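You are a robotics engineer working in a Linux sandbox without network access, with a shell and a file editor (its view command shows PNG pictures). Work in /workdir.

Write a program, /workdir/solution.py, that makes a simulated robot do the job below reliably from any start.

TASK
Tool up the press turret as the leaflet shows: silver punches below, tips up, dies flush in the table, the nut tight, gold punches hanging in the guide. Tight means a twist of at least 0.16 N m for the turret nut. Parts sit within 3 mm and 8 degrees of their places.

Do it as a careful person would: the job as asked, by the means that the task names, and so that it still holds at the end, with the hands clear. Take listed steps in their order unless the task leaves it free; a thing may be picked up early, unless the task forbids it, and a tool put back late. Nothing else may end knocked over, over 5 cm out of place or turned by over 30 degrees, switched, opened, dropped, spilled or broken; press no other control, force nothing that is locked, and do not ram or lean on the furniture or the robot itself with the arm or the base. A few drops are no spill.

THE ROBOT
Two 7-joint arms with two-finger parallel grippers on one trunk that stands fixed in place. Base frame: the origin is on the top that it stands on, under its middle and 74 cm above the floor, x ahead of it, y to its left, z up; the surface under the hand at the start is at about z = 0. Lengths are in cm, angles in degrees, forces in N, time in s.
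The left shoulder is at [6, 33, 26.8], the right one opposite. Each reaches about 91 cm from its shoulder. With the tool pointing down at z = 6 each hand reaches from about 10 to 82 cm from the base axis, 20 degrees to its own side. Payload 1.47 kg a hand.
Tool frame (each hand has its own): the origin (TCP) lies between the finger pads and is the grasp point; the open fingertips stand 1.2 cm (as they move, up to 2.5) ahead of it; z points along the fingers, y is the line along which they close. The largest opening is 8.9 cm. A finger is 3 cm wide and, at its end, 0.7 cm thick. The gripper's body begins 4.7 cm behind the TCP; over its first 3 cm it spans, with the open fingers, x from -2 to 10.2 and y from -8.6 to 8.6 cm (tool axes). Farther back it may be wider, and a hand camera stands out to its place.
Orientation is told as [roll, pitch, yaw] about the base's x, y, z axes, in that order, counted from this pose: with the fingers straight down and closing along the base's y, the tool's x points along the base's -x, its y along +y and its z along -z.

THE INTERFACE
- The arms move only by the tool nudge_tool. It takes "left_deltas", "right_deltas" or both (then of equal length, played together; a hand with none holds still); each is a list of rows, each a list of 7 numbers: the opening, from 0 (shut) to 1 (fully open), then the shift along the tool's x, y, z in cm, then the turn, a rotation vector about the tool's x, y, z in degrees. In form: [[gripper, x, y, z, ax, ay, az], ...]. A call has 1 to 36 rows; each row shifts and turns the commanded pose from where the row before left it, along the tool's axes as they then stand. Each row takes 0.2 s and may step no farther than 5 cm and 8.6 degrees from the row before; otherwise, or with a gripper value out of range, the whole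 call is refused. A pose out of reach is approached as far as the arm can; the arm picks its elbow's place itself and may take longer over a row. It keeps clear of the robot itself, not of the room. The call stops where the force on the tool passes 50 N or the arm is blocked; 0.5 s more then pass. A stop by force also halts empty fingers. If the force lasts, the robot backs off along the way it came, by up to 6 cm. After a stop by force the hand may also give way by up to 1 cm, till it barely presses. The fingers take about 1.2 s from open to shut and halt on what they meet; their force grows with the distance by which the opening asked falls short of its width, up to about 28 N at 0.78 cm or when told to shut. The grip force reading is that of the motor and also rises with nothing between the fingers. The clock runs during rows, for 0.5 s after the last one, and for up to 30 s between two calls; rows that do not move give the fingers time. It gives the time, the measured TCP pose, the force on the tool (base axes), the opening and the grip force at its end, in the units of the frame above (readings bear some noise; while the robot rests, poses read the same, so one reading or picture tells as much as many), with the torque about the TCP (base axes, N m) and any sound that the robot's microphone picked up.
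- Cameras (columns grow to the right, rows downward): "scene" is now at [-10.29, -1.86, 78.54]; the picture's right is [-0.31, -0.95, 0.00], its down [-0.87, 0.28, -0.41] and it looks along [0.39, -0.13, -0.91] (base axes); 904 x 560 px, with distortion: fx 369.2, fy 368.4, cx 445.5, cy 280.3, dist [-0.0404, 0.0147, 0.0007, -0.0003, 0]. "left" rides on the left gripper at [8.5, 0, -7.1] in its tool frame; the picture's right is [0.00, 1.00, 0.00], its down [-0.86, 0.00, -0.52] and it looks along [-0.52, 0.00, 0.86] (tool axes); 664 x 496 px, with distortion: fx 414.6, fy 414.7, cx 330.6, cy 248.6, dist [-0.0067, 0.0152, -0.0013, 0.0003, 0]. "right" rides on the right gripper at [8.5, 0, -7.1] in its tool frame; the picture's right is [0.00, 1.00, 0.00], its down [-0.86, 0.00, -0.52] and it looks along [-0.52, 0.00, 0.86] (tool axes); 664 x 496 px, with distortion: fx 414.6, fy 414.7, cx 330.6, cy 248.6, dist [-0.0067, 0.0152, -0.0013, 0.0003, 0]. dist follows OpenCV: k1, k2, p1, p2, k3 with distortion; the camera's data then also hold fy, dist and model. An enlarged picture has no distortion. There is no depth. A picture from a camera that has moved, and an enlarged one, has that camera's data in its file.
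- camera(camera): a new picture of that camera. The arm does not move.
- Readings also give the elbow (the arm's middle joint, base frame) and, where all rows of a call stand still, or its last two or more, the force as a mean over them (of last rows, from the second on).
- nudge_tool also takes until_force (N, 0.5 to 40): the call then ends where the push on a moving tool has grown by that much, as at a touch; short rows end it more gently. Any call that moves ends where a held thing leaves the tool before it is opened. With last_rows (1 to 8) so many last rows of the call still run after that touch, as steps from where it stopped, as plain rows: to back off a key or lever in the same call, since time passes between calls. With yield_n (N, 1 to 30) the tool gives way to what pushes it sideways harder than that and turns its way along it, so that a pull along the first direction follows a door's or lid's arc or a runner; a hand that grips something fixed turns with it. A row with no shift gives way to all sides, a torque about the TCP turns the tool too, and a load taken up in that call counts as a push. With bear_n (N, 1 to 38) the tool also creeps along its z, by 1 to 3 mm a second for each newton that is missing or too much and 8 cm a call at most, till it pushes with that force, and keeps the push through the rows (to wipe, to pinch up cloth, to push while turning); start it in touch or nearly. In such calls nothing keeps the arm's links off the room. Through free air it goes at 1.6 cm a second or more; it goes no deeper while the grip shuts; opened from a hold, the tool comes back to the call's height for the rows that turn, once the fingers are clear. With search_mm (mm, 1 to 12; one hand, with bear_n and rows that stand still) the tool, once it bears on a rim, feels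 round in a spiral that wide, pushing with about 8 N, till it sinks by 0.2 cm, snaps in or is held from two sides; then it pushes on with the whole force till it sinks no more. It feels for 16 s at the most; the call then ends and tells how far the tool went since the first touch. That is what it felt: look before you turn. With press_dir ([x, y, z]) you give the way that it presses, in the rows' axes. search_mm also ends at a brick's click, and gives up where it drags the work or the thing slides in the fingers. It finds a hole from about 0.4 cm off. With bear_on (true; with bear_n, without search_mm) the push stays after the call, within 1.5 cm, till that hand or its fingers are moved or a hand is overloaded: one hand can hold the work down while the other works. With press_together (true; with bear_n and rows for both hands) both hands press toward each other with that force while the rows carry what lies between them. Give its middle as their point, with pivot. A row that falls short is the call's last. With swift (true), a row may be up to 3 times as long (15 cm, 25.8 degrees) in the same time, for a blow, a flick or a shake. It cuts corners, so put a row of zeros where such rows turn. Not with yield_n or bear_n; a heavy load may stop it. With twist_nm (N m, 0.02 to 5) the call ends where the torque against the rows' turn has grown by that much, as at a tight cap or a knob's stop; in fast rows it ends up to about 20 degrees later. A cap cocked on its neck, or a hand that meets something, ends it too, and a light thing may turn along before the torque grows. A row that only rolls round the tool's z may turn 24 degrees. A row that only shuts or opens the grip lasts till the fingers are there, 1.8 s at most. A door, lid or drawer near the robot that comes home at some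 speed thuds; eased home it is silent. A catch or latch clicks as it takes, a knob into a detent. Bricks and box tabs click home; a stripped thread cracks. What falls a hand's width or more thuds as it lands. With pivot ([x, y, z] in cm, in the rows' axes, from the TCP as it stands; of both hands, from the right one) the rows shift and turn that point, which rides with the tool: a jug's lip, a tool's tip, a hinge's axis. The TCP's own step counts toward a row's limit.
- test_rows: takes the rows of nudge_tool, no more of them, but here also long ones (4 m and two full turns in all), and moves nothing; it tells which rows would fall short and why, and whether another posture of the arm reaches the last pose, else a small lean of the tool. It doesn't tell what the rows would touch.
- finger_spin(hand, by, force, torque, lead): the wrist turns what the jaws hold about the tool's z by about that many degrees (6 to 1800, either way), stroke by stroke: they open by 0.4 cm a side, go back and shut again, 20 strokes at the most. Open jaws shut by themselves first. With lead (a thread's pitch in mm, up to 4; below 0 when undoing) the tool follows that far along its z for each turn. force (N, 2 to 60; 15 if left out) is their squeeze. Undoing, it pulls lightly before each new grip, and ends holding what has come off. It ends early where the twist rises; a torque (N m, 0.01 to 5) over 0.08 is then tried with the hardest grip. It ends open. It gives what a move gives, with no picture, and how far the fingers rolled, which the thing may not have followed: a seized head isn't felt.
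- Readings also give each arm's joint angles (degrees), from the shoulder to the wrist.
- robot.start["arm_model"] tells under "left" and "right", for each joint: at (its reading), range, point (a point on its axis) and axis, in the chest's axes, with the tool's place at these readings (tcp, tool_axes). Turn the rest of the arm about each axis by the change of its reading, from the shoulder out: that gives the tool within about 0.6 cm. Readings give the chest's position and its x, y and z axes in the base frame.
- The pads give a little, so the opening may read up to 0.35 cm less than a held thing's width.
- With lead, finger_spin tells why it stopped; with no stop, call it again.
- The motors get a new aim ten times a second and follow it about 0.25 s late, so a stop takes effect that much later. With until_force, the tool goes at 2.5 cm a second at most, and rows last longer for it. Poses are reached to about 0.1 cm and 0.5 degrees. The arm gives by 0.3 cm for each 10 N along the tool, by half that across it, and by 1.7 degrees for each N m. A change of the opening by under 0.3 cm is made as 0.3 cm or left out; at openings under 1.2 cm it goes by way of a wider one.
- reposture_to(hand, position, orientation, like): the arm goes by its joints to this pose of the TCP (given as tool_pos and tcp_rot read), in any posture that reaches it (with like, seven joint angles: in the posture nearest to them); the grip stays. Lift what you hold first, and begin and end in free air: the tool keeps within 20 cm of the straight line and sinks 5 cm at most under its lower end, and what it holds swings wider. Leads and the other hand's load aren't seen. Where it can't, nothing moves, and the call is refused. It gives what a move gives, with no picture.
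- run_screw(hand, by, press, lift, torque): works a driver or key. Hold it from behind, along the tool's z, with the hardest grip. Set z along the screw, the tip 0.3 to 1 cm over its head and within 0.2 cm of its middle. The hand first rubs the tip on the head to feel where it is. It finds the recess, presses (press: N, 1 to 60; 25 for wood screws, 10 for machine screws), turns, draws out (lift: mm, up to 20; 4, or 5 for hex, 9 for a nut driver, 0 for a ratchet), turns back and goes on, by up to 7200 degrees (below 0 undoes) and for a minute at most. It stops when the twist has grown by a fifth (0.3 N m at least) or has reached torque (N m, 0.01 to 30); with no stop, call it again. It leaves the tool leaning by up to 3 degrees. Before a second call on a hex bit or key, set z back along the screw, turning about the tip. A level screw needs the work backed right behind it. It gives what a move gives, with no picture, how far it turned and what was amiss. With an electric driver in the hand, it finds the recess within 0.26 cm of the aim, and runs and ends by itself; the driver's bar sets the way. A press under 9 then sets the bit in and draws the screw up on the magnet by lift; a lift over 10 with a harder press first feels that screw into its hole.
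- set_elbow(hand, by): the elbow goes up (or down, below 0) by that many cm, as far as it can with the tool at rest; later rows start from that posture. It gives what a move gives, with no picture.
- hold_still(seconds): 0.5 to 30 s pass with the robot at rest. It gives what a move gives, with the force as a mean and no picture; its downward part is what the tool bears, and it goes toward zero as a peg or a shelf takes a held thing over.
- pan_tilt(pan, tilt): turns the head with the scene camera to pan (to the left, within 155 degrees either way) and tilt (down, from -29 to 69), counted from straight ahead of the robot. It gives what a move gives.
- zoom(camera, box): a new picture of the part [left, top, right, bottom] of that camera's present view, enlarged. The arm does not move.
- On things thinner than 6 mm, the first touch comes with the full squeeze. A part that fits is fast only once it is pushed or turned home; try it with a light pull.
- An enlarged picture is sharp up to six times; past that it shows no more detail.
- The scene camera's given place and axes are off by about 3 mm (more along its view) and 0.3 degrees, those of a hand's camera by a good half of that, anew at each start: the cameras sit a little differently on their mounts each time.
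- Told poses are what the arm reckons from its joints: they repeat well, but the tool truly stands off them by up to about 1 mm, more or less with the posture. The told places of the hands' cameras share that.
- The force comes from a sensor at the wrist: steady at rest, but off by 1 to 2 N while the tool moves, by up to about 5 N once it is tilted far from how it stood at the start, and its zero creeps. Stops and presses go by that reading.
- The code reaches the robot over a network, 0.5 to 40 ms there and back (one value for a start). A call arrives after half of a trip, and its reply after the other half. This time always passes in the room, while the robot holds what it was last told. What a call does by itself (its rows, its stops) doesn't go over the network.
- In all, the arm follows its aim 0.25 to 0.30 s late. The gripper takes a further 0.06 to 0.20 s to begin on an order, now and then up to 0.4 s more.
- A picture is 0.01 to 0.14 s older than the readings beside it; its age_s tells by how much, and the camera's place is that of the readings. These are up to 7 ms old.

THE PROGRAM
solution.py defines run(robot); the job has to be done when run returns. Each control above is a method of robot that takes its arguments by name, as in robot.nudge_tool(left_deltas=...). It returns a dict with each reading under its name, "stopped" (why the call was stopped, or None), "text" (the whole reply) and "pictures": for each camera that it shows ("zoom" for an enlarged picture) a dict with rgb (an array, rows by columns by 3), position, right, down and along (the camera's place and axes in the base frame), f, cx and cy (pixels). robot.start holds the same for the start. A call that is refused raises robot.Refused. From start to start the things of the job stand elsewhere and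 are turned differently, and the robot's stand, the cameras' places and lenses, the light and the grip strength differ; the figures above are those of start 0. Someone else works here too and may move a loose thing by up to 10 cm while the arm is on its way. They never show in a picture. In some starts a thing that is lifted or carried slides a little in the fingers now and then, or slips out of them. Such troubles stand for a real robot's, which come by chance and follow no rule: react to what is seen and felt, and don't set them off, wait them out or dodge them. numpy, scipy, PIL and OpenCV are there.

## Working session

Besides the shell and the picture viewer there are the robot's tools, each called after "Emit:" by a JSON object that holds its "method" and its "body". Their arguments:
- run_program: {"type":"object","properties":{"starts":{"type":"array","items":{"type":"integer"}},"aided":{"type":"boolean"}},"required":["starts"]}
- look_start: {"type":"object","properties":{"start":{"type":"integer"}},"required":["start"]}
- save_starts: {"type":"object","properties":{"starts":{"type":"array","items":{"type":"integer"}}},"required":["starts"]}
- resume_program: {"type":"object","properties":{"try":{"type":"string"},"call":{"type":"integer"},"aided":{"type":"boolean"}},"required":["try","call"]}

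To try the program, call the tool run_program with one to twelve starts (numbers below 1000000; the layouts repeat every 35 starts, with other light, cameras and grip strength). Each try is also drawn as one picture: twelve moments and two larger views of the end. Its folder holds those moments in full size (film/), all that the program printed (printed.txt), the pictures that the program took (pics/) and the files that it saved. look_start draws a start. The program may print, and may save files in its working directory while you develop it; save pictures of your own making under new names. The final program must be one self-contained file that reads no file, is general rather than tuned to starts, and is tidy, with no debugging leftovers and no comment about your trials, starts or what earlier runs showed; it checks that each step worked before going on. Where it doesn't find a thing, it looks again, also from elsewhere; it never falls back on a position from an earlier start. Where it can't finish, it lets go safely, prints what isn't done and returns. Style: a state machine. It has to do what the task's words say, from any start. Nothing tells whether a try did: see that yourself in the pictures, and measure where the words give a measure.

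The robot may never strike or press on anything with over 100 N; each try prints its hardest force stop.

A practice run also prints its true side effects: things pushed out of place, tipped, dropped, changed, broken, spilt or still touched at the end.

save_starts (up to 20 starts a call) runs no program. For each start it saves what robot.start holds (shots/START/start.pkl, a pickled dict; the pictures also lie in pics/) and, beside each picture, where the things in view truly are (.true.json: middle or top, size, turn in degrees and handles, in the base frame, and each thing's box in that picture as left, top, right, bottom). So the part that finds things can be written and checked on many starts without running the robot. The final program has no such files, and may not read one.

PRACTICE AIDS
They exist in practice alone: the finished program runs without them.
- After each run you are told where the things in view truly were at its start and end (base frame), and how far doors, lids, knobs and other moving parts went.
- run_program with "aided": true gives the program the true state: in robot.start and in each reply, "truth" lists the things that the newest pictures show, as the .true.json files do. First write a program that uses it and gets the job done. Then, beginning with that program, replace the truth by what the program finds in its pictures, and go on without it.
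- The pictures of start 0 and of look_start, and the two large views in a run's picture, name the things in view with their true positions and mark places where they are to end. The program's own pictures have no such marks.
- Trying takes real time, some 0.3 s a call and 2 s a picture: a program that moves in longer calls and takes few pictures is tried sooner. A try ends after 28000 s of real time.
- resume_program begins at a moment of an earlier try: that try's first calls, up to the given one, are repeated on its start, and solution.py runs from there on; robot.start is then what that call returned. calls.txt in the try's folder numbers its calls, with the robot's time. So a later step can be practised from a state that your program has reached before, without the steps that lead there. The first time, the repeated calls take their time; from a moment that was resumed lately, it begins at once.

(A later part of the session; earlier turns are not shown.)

```bash
cd /workdir; ls runs/040_start74 | head; ls runs/040_start74/pics | wc -l; wc -l runs/040_start74/calls.txt; cut -c1-200 runs/040_start74/calls.txt | sed -n 1,5p; cat src/p8_find.py
```

```text
calls.txt
film
film.png
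pics
printed.txt
solution.py
5190
14508 runs/040_start74/calls.txt
1 1.0 s nudge_tool
2 2.2 s nudge_tool
3 5.8 s reposture_to
4 9.3 s reposture_to
5 10.6 s pan_tilt
# ---------------------------------------------------------------------------------------------------------------------
# Finding the fixtures and the parts
# ---------------------------------------------------------------------------------------------------------------------

WARM_PARTS = (UPPER, NUT, GUIDE)
UPRIGHT, FALLEN, PROPPED = range(3)
TILTS = {LOWER: ([0], [92, 180], [25, 50, 72, 110, 135]), UPPER: ([0], [88, 180], [25, 45, 70, 108, 130]),
         DIE: ([0], [28, 90], [14, 48, 68]), NUT: ([0], [25, 90, 155, 180], [12, 48, 68, 112, 132, 168]),
         TABLE: ([0], [9], [18, 28]), GUIDE: ([0], [9], [18, 28])}


def find_fixtures(rig, pan):
    """Finds the mat, the hub on it and the leaflet behind it with the scene camera."""
    rig.robot.pan_tilt(pan=pan, tilt=58)
    views = [enlarged(rig.robot, rig.scene, rig.scene.size * np.array([(0.18, 0.14), (0.82, 0.78)]))]
    poses = [shift(35, 0, MAT_TOP) @ turn(Z, yaw) for yaw in range(-12, 13, 3)]
    mat = best_fit(MAT, poses, grid(15, 40, 0.8), 0.6, views, (2, 2, 0.01, 0.01, 0.01, 3), reaches=(0.8, 0.6, 0.4, 0.3, 0.2, 0.15))
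    poses = [mat.pose @ shift(MAT_HALF[0] + 8, 0, -MAT_TOP) @ turn(Z, yaw) for yaw in range(-12, 13, 2)]
    leaflet = best_fit(LEAFLET, poses, grid(9, 16, 0.6), 0.4, views, (1, 1, 0.01, 0.01, 0.01, 2), reaches=(0.5, 0.3, 0.2, 0.15))
    middle = place(mat.pose, [(x, y, z) for x in (-13, 13) for y in (-16, 16) for z in (0, 5)])
    views = [enlarged(rig.robot, rig.scene, box_around(rig.scene, views[0].told, middle))]
    poses = [mat.pose @ turn(Z, yaw) for yaw in range(-90, -18, 9)]
    hub = best_fit(HUB, poses, grid(10, 12, 0.25), 0.18, views, (0.5, 0.5, 0.1, 0.1, 0.1, 6), reaches=(0.25, 0.15, 0.1, 0.08))
    if min(mat.score, hub.score, leaflet.score) < 0.15:
        raise Setback("the mat, the hub and the leaflet are not all in sight")
    room = rig.room
    room.mat, room.leaflet = Thing(MAT, mat.pose), Thing(LEAFLET, leaflet.pose, 1.0)
    room.hub = Thing(HUB, placed(aligned(hub.pose, Z), (*hub.pose[:2, 3], MAT_TOP)), 0.0)


def calibrate(rig, hand, first):
    """Corrects the hand's camera by the hub, seen all round from two heights.  The first hand tells where the hub is."""
    hub, views, misreadings = rig.room.hub, [], []
    bearing = heading(hub.pose[:3, 3] - hand.arm.shoulder)
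    for height, winding in ((37, 180), (37, 295), (24.5, 295), (24.5, 180), (24.5, 65), (37, 65)):
        rig.travel(hand, tool_pose(hub.pose[:3, 3] + height * Z, bearing + winding))
        views.append(hand.look(surroundings(HUB, hub.pose, 0.9, top=5)))
        misreadings.append(hand.pose[:3, :3].T @ hand.misreading)
    hand.mount = shift(np.mean(misreadings, axis=0)) @ hand.mount
    seen = best_fit(HUB, [hub.pose], grid(1.2, 1.2, 0.15), 0.2, views, (0.5, 0.5, 0.001, 0.2, 0.2, 3), cameras=[hand.camera],
                    reaches=(0.4, 0.3, 0.3, 0.2, 0.2, 0.15, 0.1, 0.07, 0.05, 0.03, 0.02, 0.02))
    if seen.score < 0.3:
        hand.camera.fix = np.eye(4)
        raise Setback(f"the {hand.side} camera does not make out the hub")
    if first:
        hub.pose = aligned(seen.pose, Z)
    else:
        hand.camera.offset = hub.pose[:3, 3] - seen.pose[:3, 3]
        hand.pose = shift(hand.camera.offset) @ hand.pose


def survey(rig, attempt):
    """Pictures of the whole work area from above; each attempt takes them from other places."""
    room, side = rig.room, (-1) ** attempt
    stops = [(1.5 - side * (7.5 + 2 * min(attempt, 3)) * (-1) ** k, y + 3 * (attempt % 3), 0)
             for k, y in enumerate((33, 20, 7, -7, -20, -34))]
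    if rig.working and rig.working.pose[1, 3] < room.mat.pose[1, 3]:
        stops.reverse()
    groups = [group for group in (rig.look_down(place(room.mat.pose, stop)) for stop in stops) if group]
    if len(groups) < 3:
        raise Setback("the hands do not get over the mat")
    views = [view for group in groups for view in group]
    room.mat.pose = fit(MAT, room.mat.pose, views, (1, 1, 0.001, 0.001, 0.001, 1), reaches=(0.8, 0.5, 0.3, 0.2)).pose
    register(room.mat, groups)
    seen = max((fit(LEAFLET, shift(offset) @ room.leaflet.pose, views, (0.7, 0.7, 0.01, 0.01, 0.01, 1), reaches=(0.5, 0.3, 0.2, 0.1))
                for offset in grid(0.8, 0.8, 0.8)), key=lambda seen: seen.score)
    room.leaflet = Thing(LEAFLET, seen.pose, 0.4 if seen.score > 0.5 else 1.0)
    places = floor_places(room, 2.5)
    places = places[room.beyond_mat(places) > 3]
    room.heaps = [Thing(HEAP, shift(spot), 1.5) for spot in places[looks_at(views, places + 3 * Z)[1] < blue_of(room, views)]]
    return views


def register(landmark, groups):
    """Corrects the place of each group of views by a thing that they show: an arm's reckoning varies with its posture."""
    cameras = [copy.copy(group[0].camera) for group in groups]
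    for group, camera in zip(groups, cameras):
        camera.fix, camera.offset = np.eye(4), np.zeros(3)
        for view in group:
            view.told, view.camera = view.pose, camera
    fit(landmark.shape, landmark.pose, sum(groups, []), [0.001] * 6, reaches=(0.2, 0.1, 0.07, 0.05), cameras=cameras)


def displacement(before, after):
    """How far a disc's stations have moved sideways, at the most."""
    return np.linalg.norm((place(after, STATIONS) - place(before, STATIONS))[:, :2], axis=1).max()


def follow_turret(rig, views, disc):
    """The turret stands loose on the mat.  Tells whether this disc shows it pushed from its place, and finds it anew if so."""
    def has_moved(least):
        return seen.score > least and displacement(disc.pose, seen.pose) > 0.2

    views, slack = showing(views, disc.middle, 12), (0.3, 0.3, 0.1, 0.05, 0.05, 3)
    seen = fit(disc.shape, disc.pose, views, slack, reaches=WIDE)
    if seen.score < 0.5:
        poses = [disc.pose @ turn(Z, yaw) for yaw in range(-36, 36, 6)]
        elsewhere = best_fit(disc.shape, poses, grid(11, 11, 0.3), 0.22, views, slack, starts=3, reaches=WIDE)
        seen = elsewhere if elsewhere.score > seen.score + 0.05 else seen
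    if has_moved(0.3):
        views = rig.look_round(Thing(disc.shape, seen.pose).middle, 8.0, slope=24)
        seen = fit(disc.shape, seen.pose, views, slack, reaches=WIDE)
    if not has_moved(0.35):
        return False
    rig.room.move_turret(disc.pose, seen.pose)
    return True


def resting(shape, tilt, yaw):
    """The shape leaning by the tilt towards the yaw, with its middle over the origin and its lowest point at z = 0."""
    pose = turn(Z, yaw) @ turn(Y, tilt) @ shift(0, 0, -shape.length / 2)
    return raised(pose, -shape.lowest(pose))


def ways_to_rest(shape, manner):
    """Groups of poses in which a part may be found: one group for each tilt."""
    groups = []
    for tilt in TILTS[shape][manner]:
        step = 360 if tilt in (0, 180) else 90 if not shape.round else 10 if shape.length > 4 else 20 if 60 < tilt < 120 else 45
        groups.append([resting(shape, tilt, yaw) @ turn(Z, spin)
                       for yaw in range(0, 360, step) for spin in ([0] if shape.round else range(0, 72, 12))])
    return groups


def showing(views, point, margin):
    """Those of the views that hold the point or come within the margin of it."""
    def near(view):
        uv, depth = view.pixels(point)
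        return np.all(np.abs(uv - view.size / 2) < view.size / 2 + margin * view.f / depth)
    return [view for view in views if near(view)]


def looks_at(views, points):
    """The median of what the views that show the points tell of their looks."""
    looks = np.full((len(views), len(points), 3), np.nan, np.float32)
    for view, told in zip(views, looks):
        uv, depth = view.pixels(points)
        shown = view.shows(uv, depth)
        told[shown] = sample(view.looks, uv[:, None])[shown, 0]
    return np.sort(looks, axis=0)[np.isfinite(looks[..., 0]).sum(axis=0) // 2 % len(views), np.arange(len(points))].T


def blue_of(room, views):
    """The hue below which a place is as blue as the mat."""
    return np.nanmedian(looks_at(views, place(room.mat.pose, grid(*(MAT_HALF - 2), 2.0)))[2]) + 0.1


def floor_places(room, step):
    places = place(room.mat.pose, grid(*(MAT_HALF + (20, 22)), step))
    places[:, 2] = room.floor(places)
    return places


def likely_places(room, views, shape, height, step, manner):
    """The free places on the floor over which, at this height, the views show something of the part's colour."""
    places, upright = floor_places(room, step), manner == UPRIGHT
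    places = places[places[:, 2] <= MAT_TOP]
    busy, warmest, coldest = looks_at(views, places + height * Z)
    steely = (coldest > blue_of(room, views)) | (upright & (room.beyond_mat(places) < 2))
    places = places[(busy > 0.35) & (warmest > 0.1 if shape in WARM_PARTS else steely)]
    behind = place(inverse(room.leaflet.pose), places)
    places = places[(behind[:, 0] < 0) | (np.abs(behind[:, 1]) > 22 + 0.5 * behind[:, 0])]
    for thing in (room.hub, *room.loose, *room.robot_parts, *(room.holders() if manner != PROPPED else ())):
        places = places[thing.gap(places + 0.4 * Z) > min(0.7 * shape.radius, 0.35 * height) * (shape is not UPPER)]
    edge = places[np.abs(room.beyond_mat(places)) < 2.5] * (1, 1, 0) + MAT_TOP / 2 * Z
    held = [holder.pose[:3, 3] for holder in room.holders() if (holder.shape, shape) in ((RING, LOWER), (TUBE, UPPER))]
    return np.vstack([places, edge, *(held if upright else ())])


def has_its_colour(thing, views):
    """The guide is red, the nut and the upper punches are golden, and steel is of one grey, unlike the mat's labels."""
    shape, colours = thing.shape, [np.zeros((0, 3))]
    inside = np.vstack([circle(0, 0, 0.6 * np.interp(z, shape.heights, shape.radii), z, 1.0)[0]
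                        for z in np.linspace(0.3, shape.length - 0.3, 8)]) if shape.round else circle(0, 0, 2.1, 2.0, 0.5)[0]
    for view in views:
        uv, depth = view.pixels(place(thing.pose, inside))
        colours.append(sample(view.rgb, uv[:, None])[view.shows(uv, depth), 0])
    colours = np.vstack(colours)
    if not len(colours):
        return False
    cold, warm = np.percentile(warmth(colours), (25, 75))
    if shape in WARM_PARTS:
        return warm > 0.12 and (np.median(warmth(colours, against=1)) > 0.17) == (shape is GUIDE)
    return warm < 0.12 and warm - cold < 0.24


def likeness(shape, seen):
    """A steel part must show its tip or its bore as well, as the holders have rims like its own."""
    return math.sqrt(seen.score * min(seen.core, 1.3 * seen.score)) if shape in (LOWER, DIE) else seen.score


def sightings(shape, poses, places, views, count, sharpness):
    """(likeness, thing) for the likeliest among these poses and places of a part."""
    if not len(places):
        return
    scores = np.array([sweep(shape, pose, places, views, 0.15 if shape.round else 0.22, 8 if len(poses) == 1 else 16)
                       for pose in poses])
    for _ in range(count):
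        which, where = np.unravel_index(scores.argmax(), scores.shape)
        alike = np.array([angle_between(pose[:3, 2], poses[which][:3, 2]) < 40 for pose in poses])
        scores[alike[:, None] & (np.linalg.norm(places[:, :2] - places[where, :2], axis=1) < 1.2)] = -1
        thing, tilting = Thing(shape, shift(places[where]) @ poses[which], 0.15), 1 if len(poses) == 1 else 8
        seen = fit(shape, thing.pose, showing(views, thing.middle, 4), (0.3, 0.3, 0.3, tilting, tilting, 6),
                   reaches=(0.2, 0.15, 0.1, 0.08, sharpness, sharpness))
        thing.pose = seen.pose
        if has_its_colour(thing, views):
            yield likeness(shape, seen), thing


def overlap(one, other):
    heart = one.shape.skin[::3] * (0.6, 0.6, 0.9) + 0.05 * one.shape.length * Z
    return bool(np.any(other.gap(place(one.pose, heart)) == 0))


def can_be(room, thing):
    """Whether the thing rests on the floor, in a place that no other thing takes."""
    return -0.35 < room.height_over_floor(thing.shape, thing.pose) < 0.9 and not any(
        overlap(thing, other) or overlap(other, thing) for other in (room.hub, *room.fitted, *room.loose))


def part_near(room, views, point, reach, shapes):
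    """The part of one of these shapes that close views show round the point, if any."""
    places, found = point * (1, 1, 0) + grid(reach, reach, 0.3), [(0, None)]
    floor = float(room.floor(point))
    places = np.vstack([places + height * Z for height in ([floor] if floor > MAT_TOP else (0, MAT_TOP / 2, MAT_TOP, 2 * MAT_TOP))])
    for manners in ([UPRIGHT, FALLEN], [PROPPED]) if len(views) > 1 else ():
        for shape, manner in itertools.product(shapes, manners):
            for poses in ways_to_rest(shape, manner):
                count = 3 if manner == FALLEN or floor > MAT_TOP else 2
                found += [seen for seen in sightings(shape, poses, places, views, count, 0.07) if can_be(room, seen[1])]
        if max(score for score, _ in found) > 0.62:
            break
    score, thing = max(found, key=lambda seen: seen[0])
    return room.on_floor(thing) if thing and score > (0.46 if thing.shape in (LOWER, UPPER) else 0.55) else None


def examine(rig, point, shapes):
    thing = part_near(rig.room, rig.look_round(point, 6.0), point, 2.4, shapes)
    if thing is None:
        rig.room.doubted.append(point)
    return thing


def spot_parts(rig, views, wanted, known):
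    """Adds to the room's loose things till they are as many as wanted {shape: count}, or no more are to be seen.

    It begins with the places of the known things.  What the views leave in doubt is examined from close by.
    """
    room, examined = rig.room, []

    def missing():
        return collections.Counter(wanted) - collections.Counter(thing.shape for thing in room.loose)

    def among(points, thing):
        return any(flat_distance(thing.middle, point) < 2 for point in points)

    def still_there():
        for thing in known:
            yield from sightings(thing.shape, [thing.pose], np.zeros((1, 3)), views, 1, 0.05)

    def anywhere(manner):
        for shape, count in missing().items():
            for poses in ways_to_rest(shape, manner):
                height = 1.8 * Thing(shape, poses[0]).middle[2] if shape.round else 2.5
                places = likely_places(room, views, shape, height, 0.3 if shape.round else 0.45, manner)
                yield from sightings(shape, poses, places, views, count + (6 if shape.round and manner != PROPPED else 1), 0.05)

    for found, sure, doubtful in ((still_there(), 0.42, 0.25), (anywhere(UPRIGHT), 0.44, 0.36),
                                  (anywhere(FALLEN), math.inf, 0.2), (anywhere(PROPPED), math.inf, 0.25)):
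        patience = len(examined) + 6
        for score, thing in sorted(found, key=lambda seen: -seen[0]):
            if thing.shape not in missing() or any(overlap(thing, other) for other in room.loose):
                continue
            if score > sure and can_be(room, thing) and not among(room.doubted, thing):
                room.loose.append(room.on_floor(thing))
            elif score > doubtful and len(examined) < patience and not among(examined, thing):
                part = examine(rig, thing.middle, missing())
                (room.loose if part else examined).append(part or thing.middle)
    return missing()


def between_fingers(pose):
    """A part's pose in the tool's frame, once the fingers have shut on its sides and pushed it to their middle."""
    pose = aligned(pose, unit(pose[:3, 2] * (1, 0, 1)))
    return placed(pose, pose[:3, 3] * (1, 0, 1))


def in_fingers(held, hand, views, slide=1.2):
    """The fit of a held part: where it was taken, unless it is plain that it has slid or swung from there."""
    shape, pads = held.shape, shift(0, 0, 2.0)
    kept = fit(shape, hand.pose @ held.pose, views, (0.04, 0.04, 0.05, 0.3, 0.3, 3), reaches=WIDE)
    if kept.score > 0.68:
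        return kept
    swings, spins = (range(-90, 91, 4), [0]) if shape.round else (range(-15, 16, 5), range(-36, 36, 6))
    poses = [hand.pose @ pads @ turn(Y, swing) @ inverse(pads) @ held.pose @ turn(Z, spin) for swing in swings for spin in spins]
    offsets = (grid(slide, 0, 0.1, slide) if shape.round else grid(0.6, 0, 0.15, slide)) @ hand.pose[:3, :3].T
    slid = best_fit(shape, poses, offsets, 0.08, views, (0.12, 0.12, 0.12, 1, 3, 3), starts=6, reaches=WIDE)
    return slid if slid.score > kept.score + 0.06 else kept


def over_seat(kind, seat, views):
    """The part that the views show in or over this seat, and its height over it; None where there is none."""
    shape = upper_part(kind.shape, kind.sunk - 0.15) if kind.spots is STATIONS else kind.shape
    poses = [seat @ turn(Z, spin) for spin in ([0] if shape.round else range(-6, 7, 3))]
    offsets = np.outer(np.arange(0, kind.entry + 0.3, 0.1), Z)
    seen = best_fit(shape, poses, offsets, 0.1, views, (0.03, 0.03, 0.3, 0.3, 0.3, 3), starts=4)
    if likeness(kind.shape, seen) < 0.3 or lean(seen.pose) > 8:
        return None, None
    return Thing(kind.shape, seen.pose), seen.pose[2, 3] - seat[2, 3]
```

View /workdir/runs/040_start74/film.png

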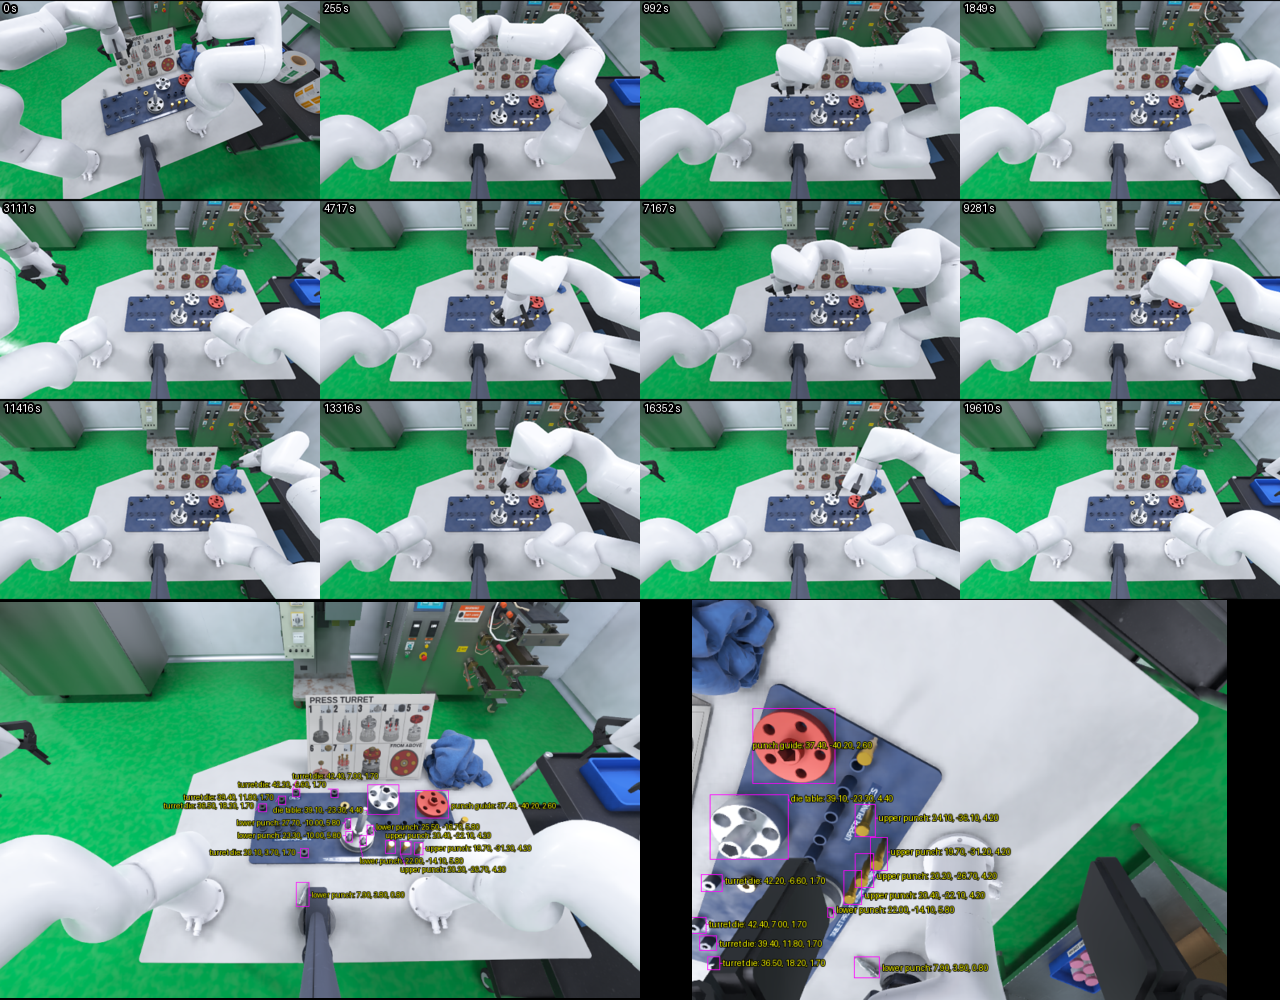

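```bash
cd /workdir && cat src/p5_room.py; sed -n 1,100p src/p4_arm.py
```

```text
# ---------------------------------------------------------------------------------------------------------------------
# What stands where, and how near the robot comes to it
# ---------------------------------------------------------------------------------------------------------------------

BENCH_BORDER, FURNITURE_TOP = 26.0, 28.0                # this far beyond the mat, other things may stand this high


@dataclass(eq=False)
class Thing:
    shape: Shape
    pose: np.ndarray
    margin: float = 0.1                                 # by how much it may stand off that pose

    @property
    def middle(self):
        return place(self.pose, self.shape.length / 2 * Z)

    def gap(self, points):
        return self.shape.gap(place(inverse(self.pose), points))


class Room:
    def __init__(self, shoulders):
        self.robot_parts = [Thing(PEDESTAL, shift(x, y, 0), 0.8) for x, y, _ in shoulders] + [Thing(MAST, np.eye(4), 0.8)]
        self.mat = self.hub = self.leaflet = None
        self.loose, self.fitted, self.heaps = [], [], []
        self.doubted = []                               # places where only a close look is to be trusted

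    def holders(self):
        return [Thing(shape, self.mat.pose @ at) for shape, at in HOLDERS]

    def beyond_mat(self, points):
        """How far the points are outside the mat, seen from above; below zero they are over it."""
        return (np.abs(place(inverse(self.mat.pose), points)[..., :2]) - MAT_HALF).max(axis=-1)

    def top_disc(self):
        return [thing for thing in (self.hub, *self.fitted) if thing.shape in DISC_TOPS][-1]

    def move_turret(self, before, after):
        """Notes that the turret, with all that is in it, has slid on the mat as one of its discs has between these poses."""
        change = raised(aligned(after, Z), before[2, 3] - after[2, 3]) @ inverse(aligned(before, Z))
        for thing in (self.hub, *self.fitted):
            thing.pose = change @ thing.pose

    def to_surroundings(self, points):
        """The least distance to what may stand beside the bench, which is not looked at."""
        return float(np.hypot(np.maximum(0, BENCH_BORDER - self.beyond_mat(points)), np.maximum(0, points[:, 2] - FURNITURE_TOP)).min())

    def floor(self, points, brim=0.0):
        """The height of what lies under the points: the bench, the mat with this brim, or the turret's topmost disc."""
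        disc = self.top_disc()
        over_turret = np.linalg.norm(points[..., :2] - self.hub.pose[:2, 3], axis=-1) < 5.2
        return np.where(over_turret, disc.pose[2, 3] + DISC_TOPS[disc.shape], np.where(self.beyond_mat(points) < brim, MAT_TOP, 0.0))

    def height_over_floor(self, shape, pose):
        points = place(pose, shape.skin)
        return float(np.min(points[:, 2] - self.floor(points, -0.3)))

    def on_floor(self, thing):
        """The thing, lifted as far as the pictures make it seem sunk into the floor."""
        thing.pose = raised(thing.pose, max(0.0, -self.height_over_floor(thing.shape, thing.pose)))
        return thing

    def obstacles(self, without=()):
        things = [self.hub, self.leaflet, *self.holders(), *self.heaps, *self.loose, *self.fitted]
        return Obstacles([thing for thing in things if thing is not None and thing not in without])

    def fingers_over_floor(self, tool, width):
        """The least height of the gripper over the floor, while it shuts on a thing of this width."""
        opening = width + 1.2
        corners = place(tool, np.vstack([hand_boxes(round(gap, 1))[2] for gap in (opening, width)]))
        height = np.min(corners[:, 2] - self.floor(corners, 0.15))
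        if corners[:, 2].min() < MAT_TOP + 0.3:
            height = min(height, Obstacles([self.mat]).to_gripper(tool, opening) + self.mat.margin)
        return float(height)


class Obstacles:
    """Things as a cloud of points.  All distances to it are cut off at FAR."""
    FAR = 3.0

    def __init__(self, things):
        self.points = np.vstack([place(thing.pose, thing.shape.skin) for thing in things]).astype(np.float32)
        self.margins = np.concatenate([np.full(len(thing.shape.skin), thing.margin, np.float32) for thing in things])

    def above(self, z):
        high = self.points[:, 2] > z
        self.points, self.margins = self.points[high], self.margins[high]
        return self

    def near(self, pose, low, high):
        local = (self.points - pose[:3, 3].astype(np.float32)) @ pose[:3, :3].astype(np.float32)
        inside = np.all((local > np.subtract(low, self.FAR)) & (local < np.add(high, self.FAR)), axis=1)
        return local[inside], self.margins[inside]

    def to_gripper(self, tool, opening):
        middles, halves, corners = hand_boxes(round(opening, 1))
        points, margins = self.near(tool, corners.min(axis=0), corners.max(axis=0))
        outside = np.maximum(np.abs(points[:, None] - middles) - halves, 0)
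        return float(np.min(np.sqrt(np.einsum("nkc,nkc->nk", outside, outside).min(axis=1)) - margins, initial=self.FAR))

    def to_part(self, shape, pose):
        points, margins = self.near(pose, (-shape.radius, -shape.radius, 0), (shape.radius, shape.radius, shape.length))
        return float(np.min(shape.gap(points) - margins, initial=self.FAR))

    def to_links(self, balls):
        high = self.points[:, 2] > balls[:, 2].min() - LINK_RADIUS - self.FAR
        gaps = np.linalg.norm(self.points[high, None] - balls.astype(np.float32), axis=2).min(axis=1) - self.margins[high]
        return float(np.min(gaps - LINK_RADIUS, initial=self.FAR))


# ---------------------------------------------------------------------------------------------------------------------
# The arm and the gripper
# ---------------------------------------------------------------------------------------------------------------------

FULL_OPENING = 8.9


def fingertip(opening):
    """How far the fingertips stand ahead of the TCP: the fingers swing on links."""
    return 2.52 - 5.5 + math.sqrt(5.5 ** 2 - ((opening - 1.9) / 2) ** 2)


def finger_boxes(opening):
    tip, inner = fingertip(opening), opening / 2
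    boxes = []
    for half_x, y0, y1, back, front in ((1.5, 0, 0.75, 5.0, 0), (1.05, 0.75, 1.4, 4.3, 1.15), (1.45, 0, 1.8, 6.5, 4.1),
                                        (0.7, 1.8, 3.0, 6.5, 5.0), (0.7, 1.0, 5.1, 9.5, 6.3)):
        boxes.append((np.array([-half_x, inner + y0, tip - back]), np.array([half_x, inner + y1, tip - front])))
        boxes.append((np.array([-half_x, -inner - y1, tip - back]), np.array([half_x, -inner - y0, tip - front])))
    return boxes


BODY_BOXES = [((-2.1, -5.1, -7.6), (2.4, 5.1, -4.7)), ((-3.0, -5.1, -11.0), (3.0, 5.1, -7.6)),
              ((-3.8, -5.1, -18.0), (3.8, 5.3, -11.0)), ((-6.0, -3.0, -12.5), (-3.0, 3.0, -8.1)),
              ((3.0, -0.8, -12.5), (8.0, 0.8, -8.8)), ((7.4, -1.8, -10.4), (10.3, 1.8, -6.4))]
CORNER_SIGNS = np.array(list(itertools.product((-1, 1), repeat=3)))
LINK_RADIUS = 6.0
WRIST = 22.0                                            # from the TCP back to the wrist


@functools.lru_cache(maxsize=64)
def hand_boxes(opening):
    """The middles, half sizes and corners of boxes that cover the gripper, in the tool's frame."""
    low, high = np.array(finger_boxes(opening) + BODY_BOXES, np.float32).transpose(1, 0, 2)
    middles, halves = (low + high) / 2, (high - low) / 2
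    return middles, halves, (middles[:, None] + halves[:, None] * CORNER_SIGNS).reshape(-1, 3)


class Arm:
    """The kinematics of one arm."""

    def __init__(self, model, chest):
        self.zero, self.limits = np.array(model["at"]), np.array(model["range"])
        self.points, self.axes = place(chest, model["point"]), np.array(model["axis"]) @ chest[:3, :3].T
        self.tool = shift(model["tcp"])
        self.tool[:3, :3] = Rotation.from_matrix(np.array(model["tool_axes"]).T).as_matrix()
        self.tool = chest @ self.tool
        self.shoulder = self.points[0]

    def forward(self, joints):
        """The tool's pose, and a point and the axis of each joint."""
        pose, points, axes = np.eye(4), np.empty((7, 3)), np.empty((7, 3))
        for k, degrees in enumerate(joints - self.zero):
            points[k], axes[k] = place(pose, self.points[k]), pose[:3, :3] @ self.axes[k]
            link = turn(self.axes[k], degrees)
            link[:3, 3] = self.points[k] - link[:3, :3] @ self.points[k]
            pose = pose @ link
        return pose @ self.tool, points, axes

    def solve(self, goal, joints, rounds=25):
        """The joint angles nearest to the given ones that put the tool at the goal, or None."""
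        for _ in range(rounds):
            pose, points, axes = self.forward(joints)
            error = np.r_[goal[:3, 3] - pose[:3, 3], 25 * cv2.Rodrigues(goal[:3, :3] @ pose[:3, :3].T)[0].ravel()]
            if np.abs(error).max() < 0.15:
                return joints
            jacobian = np.c_[np.cross(axes, pose[:3, 3] - points), 25 * axes].T
            step = np.degrees(jacobian.T @ np.linalg.solve(jacobian @ jacobian.T + 4 * np.eye(6), error))
            joints = np.clip(joints + step / max(1, np.abs(step).max() / 25), *self.limits.T)
        return None

    def posture(self, goal):
        """The elbow-up posture for the goal, or None where it is out of reach."""
        bearing = heading(goal[:3, 3] - WRIST * goal[:3, 2] - self.shoulder)
        joints = np.array([bearing * np.sign(self.axes[0, 2]), 0, 0, 100, 0, 80, 0.0])
        pose, _, axes = self.forward(joints)
        spin = np.dot(turn_of(aligned(goal, pose[:3, 2]) @ inverse(pose)), axes[6])
        for last in (spin, spin - math.copysign(360, spin)):
            joints[6] = np.clip(last, *self.limits[6])
            solved = self.solve(goal, joints)
            if solved is not None or abs(spin) < 130:
                return solved
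        return None

    def strain(self, joints):
        """Zero for an easy posture; 1 and more close to a joint's limit, at full stretch or with a straight wrist."""
        room = np.minimum(joints - self.limits[:, 0], self.limits[:, 1] - joints)
        room[3] = min(room[3] + 4, joints[3] - 48)
        room[4] = min(room[4], 100 - abs(joints[4]))
        room[5] = min(room[5], joints[5] - 4)
        return float(np.sum(np.maximum(0, (26 - room) / 18) ** 2))

    def balls(self, joints):
        """The middles of balls, of LINK_RADIUS, that cover the wrist and the forearm."""
        pose, points, _ = self.forward(joints)
        heel = pose[:3, 3] - 23 * pose[:3, 2]
        return np.array([pose[:3, 3] - 19 * pose[:3, 2], heel, (heel + points[4]) / 2,
                         *(points[4] + t * (points[3] - points[4]) for t in (0, 0.2, 0.4, 0.7, 1))])
```

```bash
cd /workdir; cat pics.py; cat devv.py | head -60; cat stub.py; cat devrun.py; ls runs/040_start74/pics | head -8; ls runs/040_start74/film; cat runs/040_start74/pics/$(ls runs/040_start74/pics | grep json | sed -n 20p)
```

```text
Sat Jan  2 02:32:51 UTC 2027 src_12 copied to solution.py; unaided final batches begin
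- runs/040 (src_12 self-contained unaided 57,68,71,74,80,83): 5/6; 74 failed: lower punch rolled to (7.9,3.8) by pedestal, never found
import sys
from devp import *
run=sys.argv[1]; z=zooms(run); ims=[]
sc=float(sys.argv[2])
for k in map(int,sys.argv[3:]):
    im=cv2.resize(loadpic(z[k])['rgb'],None,fx=sc,fy=sc,interpolation=cv2.INTER_AREA); cv2.putText(im,str(k),(4,20),0,0.7,(255,0,0),2); ims.append(im)
tile(ims,width=1400)
import json,cv2,numpy as np,glob
def loadpic(f):
    c=json.load(open(f.replace('.png','.json'))); c={k:(np.array(v) if isinstance(v,list) else v) for k,v in c.items()}
    c['rgb']=cv2.imread(f)[...,::-1].copy(); return c
def overlay(view,items,crop=None,scale=1.0,pad=15):
    im=cv2.resize(view.rgb,None,fx=scale,fy=scale,interpolation=cv2.INTER_CUBIC); allp=[]
    for it in items:
        shape,pose=it[:2]
        pts,uv,depth,n=view.drawn(shape,pose,shape.spacing); sh=view.shows(uv,depth)
        if sh.sum()<2: continue
        uv=uv[sh];n=n[sh]; off,sure=view.nearest_edges(uv,n,max(1,0.02*view.f/np.median(depth)))
        allp.append(uv)
        for p,s in zip(uv,sure):
            col=it[2] if len(it)>2 else ((0,255,0) if s>.4 else (255,0,0))
            cv2.circle(im,tuple(np.round(((p+.5)*scale-.5)*16).astype(int)),12,col,-1,cv2.LINE_AA,4)
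    if crop and allp:
        a=np.vstack(allp)*scale; lo=np.maximum(a.min(0)-pad,0).astype(int); hi=(a.max(0)+pad).astype(int); im=im[lo[1]:hi[1],lo[0]:hi[0]]
    return im
def tile(ims,out='/workdir/tmp/a.png',width=1900):
    rows=[[]];w=0
    for i in ims:
        if w+i.shape[1]>width and rows[-1]: rows.append([]);w=0
        rows[-1].append(i);w+=i.shape[1]+3
    R=[]
    for r in rows:
        h=max(i.shape[0] for i in r); R.append(np.hstack([np.pad(i,((0,h-i.shape[0]+3),(0,3),(0,0))) for i in r]))
    W=max(r.shape[1] for r in R); cv2.imwrite(out,np.vstack([np.pad(r,((0,0),(0,W-r.shape[1]),(0,0))) for r in R])[...,::-1])
import sys; sys.path.insert(0,'/workdir')
from devrun import *
T0=time.time()
START=os.getcwd().split('start')[-1]
FAKES={}
RESUME={}.get(START)
def until(job,state):
    if state and state.__name__=='approach' and len(job.room.fitted) in FAKES:
        d,a=FAKES.pop(len(job.room.fitted)); print('FAKE move',d,a)
        p=job.room.top_disc().pose
        job.room.move_turret(p,shift(d*.7,d*.7,0)@p@turn(Z,a))
    return time.time()-T0>6000
def run(robot): drive(robot,until=until,resume=RESUME)
"""dev driver: logs, pickles the job after each state (state_CALLS.pkl), can resume"""
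import sys; sys.path.insert(0,'/workdir')
from devh import *
import lib, glob, os, traceback
from lib import *
def save(job,state,robot):
    pickle.dump((job,state.__name__ if state else None,robot.n),open(f'state_{robot.n:04d}.pkl','wb'))
def attach(job,robot):
    job.robot=job.rig.robot=robot
    for h in job.rig.hands: h.robot=robot; h.__dict__.setdefault('barred',[]); h.__dict__.setdefault('misreading',np.zeros(3))
    job.room.__dict__.setdefault('doubted',[]); job.planner.__dict__.setdefault('used',[]); job.__dict__.setdefault('shaken',False)
    job.rig.own_parts=Obstacles(job.room.robot_parts)
def drive(robot,resume=None,until=None,hook=None,verbose=()):
    out=sys.stdout; quiet(); robot=Counted(robot); t0=time.time(); hooks()
    if resume:
        job,name,robot.n=pickle.load(open(resume,'rb')); attach(job,robot); state=getattr(job,name) if name else None
        for h in job.rig.hands: h.note(robot.start) if f'{h.side}_tool_pos' in robot.start else None
    else:
        job=Job(robot); state=job.prepare
    if hook: state=hook(job,state)
    try:
        while state:
            robot.verbose=state.__name__ in verbose
            print(f'== [{robot.n}] t={robot.clock:.0f} real={time.time()-t0:.0f} {state.__name__}',job.held.shape.name if job.held else '',job.hand.side if job.hand else '')
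            name=state.__name__; sb=job.setbacks
            state=job.step(state)
            if name=='search': print('\n'.join(f'     {t.shape.name} {t.middle} lean {lean(t.pose):.0f}' for t in job.room.loose))
            if name=='choose' and job.plans:
                p=job.plans[0][0]; print('     plan',p.thing.shape.name,p.thing.middle,p.hand.side,'yaw %.0f lean %.0f'%(attitude(p.tool)[0],np.linalg.norm(attitude(p.tool)[1])),p.opening,job.plans[0][1])
            save(job,state,robot)
            if until and until(job,state): break
    except Exception:
        traceback.print_exc(file=sys.stdout); print('CRASH',traceback.format_exc()[-300:],file=out)
    print(f'left: {dict((s.name,c) for s,c in job.to_fit().items())} setbacks {job.setbacks} real {time.time()-t0:.0f} {robot.stats}',file=out)
def hooks():
    f0=lib.fit
    def f(shape,pose,views,*a,**k):
        r=f0(shape,pose,views,*a,**k)
        if sys._getframe(1).f_code.co_name not in ('sightings','register','<genexpr>','best_fit'):
            print(f'      fit {sys._getframe(1).f_code.co_name} {shape.name}: {r.pose[:3,3]} lean {lean(r.pose):.1f} yaw {heading(r.pose[:3,0]):.1f} score {r.score:.2f}/{r.core:.2f} moved {r.pose[:3,3]-pose[:3,3]} {turn_of(r.pose@inverse(pose))}')
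        return r
    lib.fit=f
    b0=lib.best_fit
    def bf(shape,*a,**k):
        r=b0(shape,*a,**k); print(f'      best {sys._getframe(1).f_code.co_name} {shape.name}: {r.pose[:3,3]} lean {lean(r.pose):.1f} score {r.score:.2f}/{r.core:.2f}'); return r
    lib.best_fit=bf
    def wrapm(name):
        m0=getattr(Hand,name)
        def m(h,*a,**k):
            r=m0(h,*a,**k); e=h.pose[:3,3]-a[0][:3,3] if name!='grip' else ''
            print(f'      {name} [{h.robot.n}] at {h.pose[:3,3]} err {e} F {h.force} T {h.torque} w {h.width} {h.stopped or ""}'); return r
        setattr(Hand,name,m)
    for n in ('feel','settle','grip'): wrapm(n)
    e0=lib.examine
    def ex(rig,point,shapes):
        r=e0(rig,point,shapes); print('      examine',point,'->',r and (r.shape.name,r.middle,round(lean(r.pose)))); return r
    lib.examine=ex
000_left.json
000_left.png
000_right.json
000_right.png
000_scene.json
000_scene.png
007_zoom.json
007_zoom.png
00_0s.png
01_255s.png
02_992s.png
03_1849s.png
04_3111s.png
05_4717s.png
06_7167s.png
07_9281s.png
08_11416s.png
09_13316s.png
10_16352s.png
11_19610s.png
{"position": [17.91, -14.0, 41.75], "right": [1.0, 0.007, 0.0035], "down": [0.007, -1.0, 0.0015], "along": [0.0035, -0.0015, -1.0], "f": 798.5, "cx": 23.2, "cy": 20.1, "age_s": 0.046}
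```

```bash
cd /workdir && sed -n 420,520p lib.py
```

```text
            local = (place(to_camera, points) + ((offsets[near] - middle) @ to_camera[:3, :3].T)[:, None]).astype(np.float32)
            uv = local[..., :2] * (np.float32(view.f) / np.maximum(local[..., 2:], 0.1)) + view.centre.astype(np.float32)
            shown = view.shows(uv, local[..., 2])
            uv[..., 1] += view.size[1] * (np.round(np.arctan2(normals[:, 1], normals[:, 0]) * 12 / np.pi) % 12).astype(np.float32)
            votes = sample(view.field(blur * view.f / np.median(depth[in_view])), uv) / np.float32(VOTE) - CHANCE
            total = places.setdefault(tuple(np.round(view.told[:3, 3] / 2)), np.zeros((2, len(offsets))))
            total[:, near] += np.array([(votes * shown).sum(axis=1), shown.sum(axis=1)]) / len(points)
    if not places:
        return np.zeros(len(offsets))
    votes, shares = np.array(list(places.values())).transpose(1, 0, 2)
    scores = -np.sort(-np.where(shares > 0.5, votes / np.maximum(shares, 0.8), -1), axis=0)
    counts = (shares > 0.5).sum(axis=0)
    kept = np.arange(len(scores))[:, None] < np.where(counts > 2, counts - 1, counts)
    return (scores * kept).sum(axis=0) / (kept.sum(axis=0) + 0.25)


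@dataclass
class Fit:
    pose: np.ndarray
    score: float                                        # the share of the shape's edges that were found
    core: float                                         # the same for the edges near its axis: a tip's or a bore's


def fit(shape, pose, views, slack, reaches=NARROW, prior=None, cameras=()):
    """Moves the shape onto the edges of the views, looking for them ever nearer by.

    `slack` tells how far it may be off the prior pose along and about the prior's axes.  The mounts of the given
    cameras are corrected along with it.
    """
    prior = pose if prior is None else prior
    slack = np.array(slack, float)
    if shape.round:
        slack[5] = 0.01
    spread = np.concatenate([slack] + [[0.2, 0.2, 0.5, 0.2, 0.2, 0.2]] * len(cameras))
    for reach in reaches:
        errors = [inverse(prior) @ pose] + [camera.fix for camera in cameras]
        information = np.diag(spread ** -2.0)
        pull = -np.concatenate([np.r_[error[:3, 3], turn_of(error)] for error in errors]) / spread ** 2
        found, drawn = np.zeros((2, 2))
        for view in views:
            points, uv, depth, normals = view.drawn(shape, pose, shape.spacing)
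            shown = view.shows(uv, depth)
            if shown.sum() < 6:
                continue
            points, uv, depth, normals = points[shown], uv[shown], depth[shown], normals[shown]
            pixel = depth / view.f
            offsets, sure = view.nearest_edges(uv, normals, max(1.0, reach / np.median(pixel)))
            core = np.linalg.norm(place(inverse(pose), points)[:, :2], axis=1) < 0.62
            found += sure.sum(), sure[core].sum()
            drawn += len(sure), core.sum()
            across = np.c_[normals, -np.sum(normals * (uv - view.centre), axis=1) / view.f] @ view.pose[:3, :3].T
            rows = np.zeros((len(points), len(spread)))
            movers = [(0, placed(prior, pose[:3, 3]), 1.0)]
            if view.camera in cameras:
                movers.append((6 + 6 * cameras.index(view.camera), view.pose, -1.0))
            for column, frame, sign in movers:
                rows[:, column:column + 3] = sign * across @ frame[:3, :3]
                rows[:, column + 3:column + 6] = sign * np.radians(np.cross(points - frame[:3, 3], across)) @ frame[:3, :3]
            weights = sure / (0.03 ** 2 + (1.5 * pixel) ** 2)
            information += rows.T @ (rows * weights[:, None])
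            pull += rows.T @ (weights * offsets * pixel)
        step = np.linalg.solve(information, pull)
        axes = prior[:3, :3]
        pose = placed(turn(axes @ step[3:6]) @ pose, pose[:3, 3] + axes @ step[:3])
        for k, camera in enumerate(cameras, 1):
            camera.fix = camera.fix @ shift(step[6 * k:6 * k + 3]) @ turn(step[6 * k + 3:6 * k + 6])
    return Fit(pose, *(found / np.maximum(drawn, (20, 10))))


def grid(half_x, half_y, step, half_z=0.0):
    axes = [np.arange(-round(half / step), round(half / step) + 1) * step for half in (half_x, half_y, half_z)]
    return np.stack(np.meshgrid(*axes, indexing="ij"), axis=-1).reshape(-1, 3)


def best_fit(shape, poses, offsets, blur, views, slack, starts=1, **options):
    """The best of some fits that start from the likeliest of these poses, moved by one of the offsets."""
    scores = np.array([sweep(shape, pose, offsets, views, blur) for pose in poses])
    marks = np.array([place(pose, [shape.radius * X, shape.length * Z]) for pose in poses])[:, None] + offsets[:, None]
    fits = []
    while len(fits) < starts and scores.max() > -1:
        which, where = np.unravel_index(scores.argmax(), scores.shape)
        scores[np.linalg.norm(marks - marks[which, where], axis=-1).max(axis=-1) < 0.28] = -1
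        fits.append(fit(shape, shift(offsets[where]) @ poses[which], views, slack, **options))
    return max(fits, key=lambda seen: seen.score)


# ---------------------------------------------------------------------------------------------------------------------
# The arm and the gripper
# ---------------------------------------------------------------------------------------------------------------------

FULL_OPENING = 8.9


def fingertip(opening):
    """How far the fingertips stand ahead of the TCP: the fingers swing on links."""
    return 2.52 - 5.5 + math.sqrt(5.5 ** 2 - ((opening - 1.9) / 2) ** 2)


def finger_boxes(opening):
    tip, inner = fingertip(opening), opening / 2
    boxes = []
```

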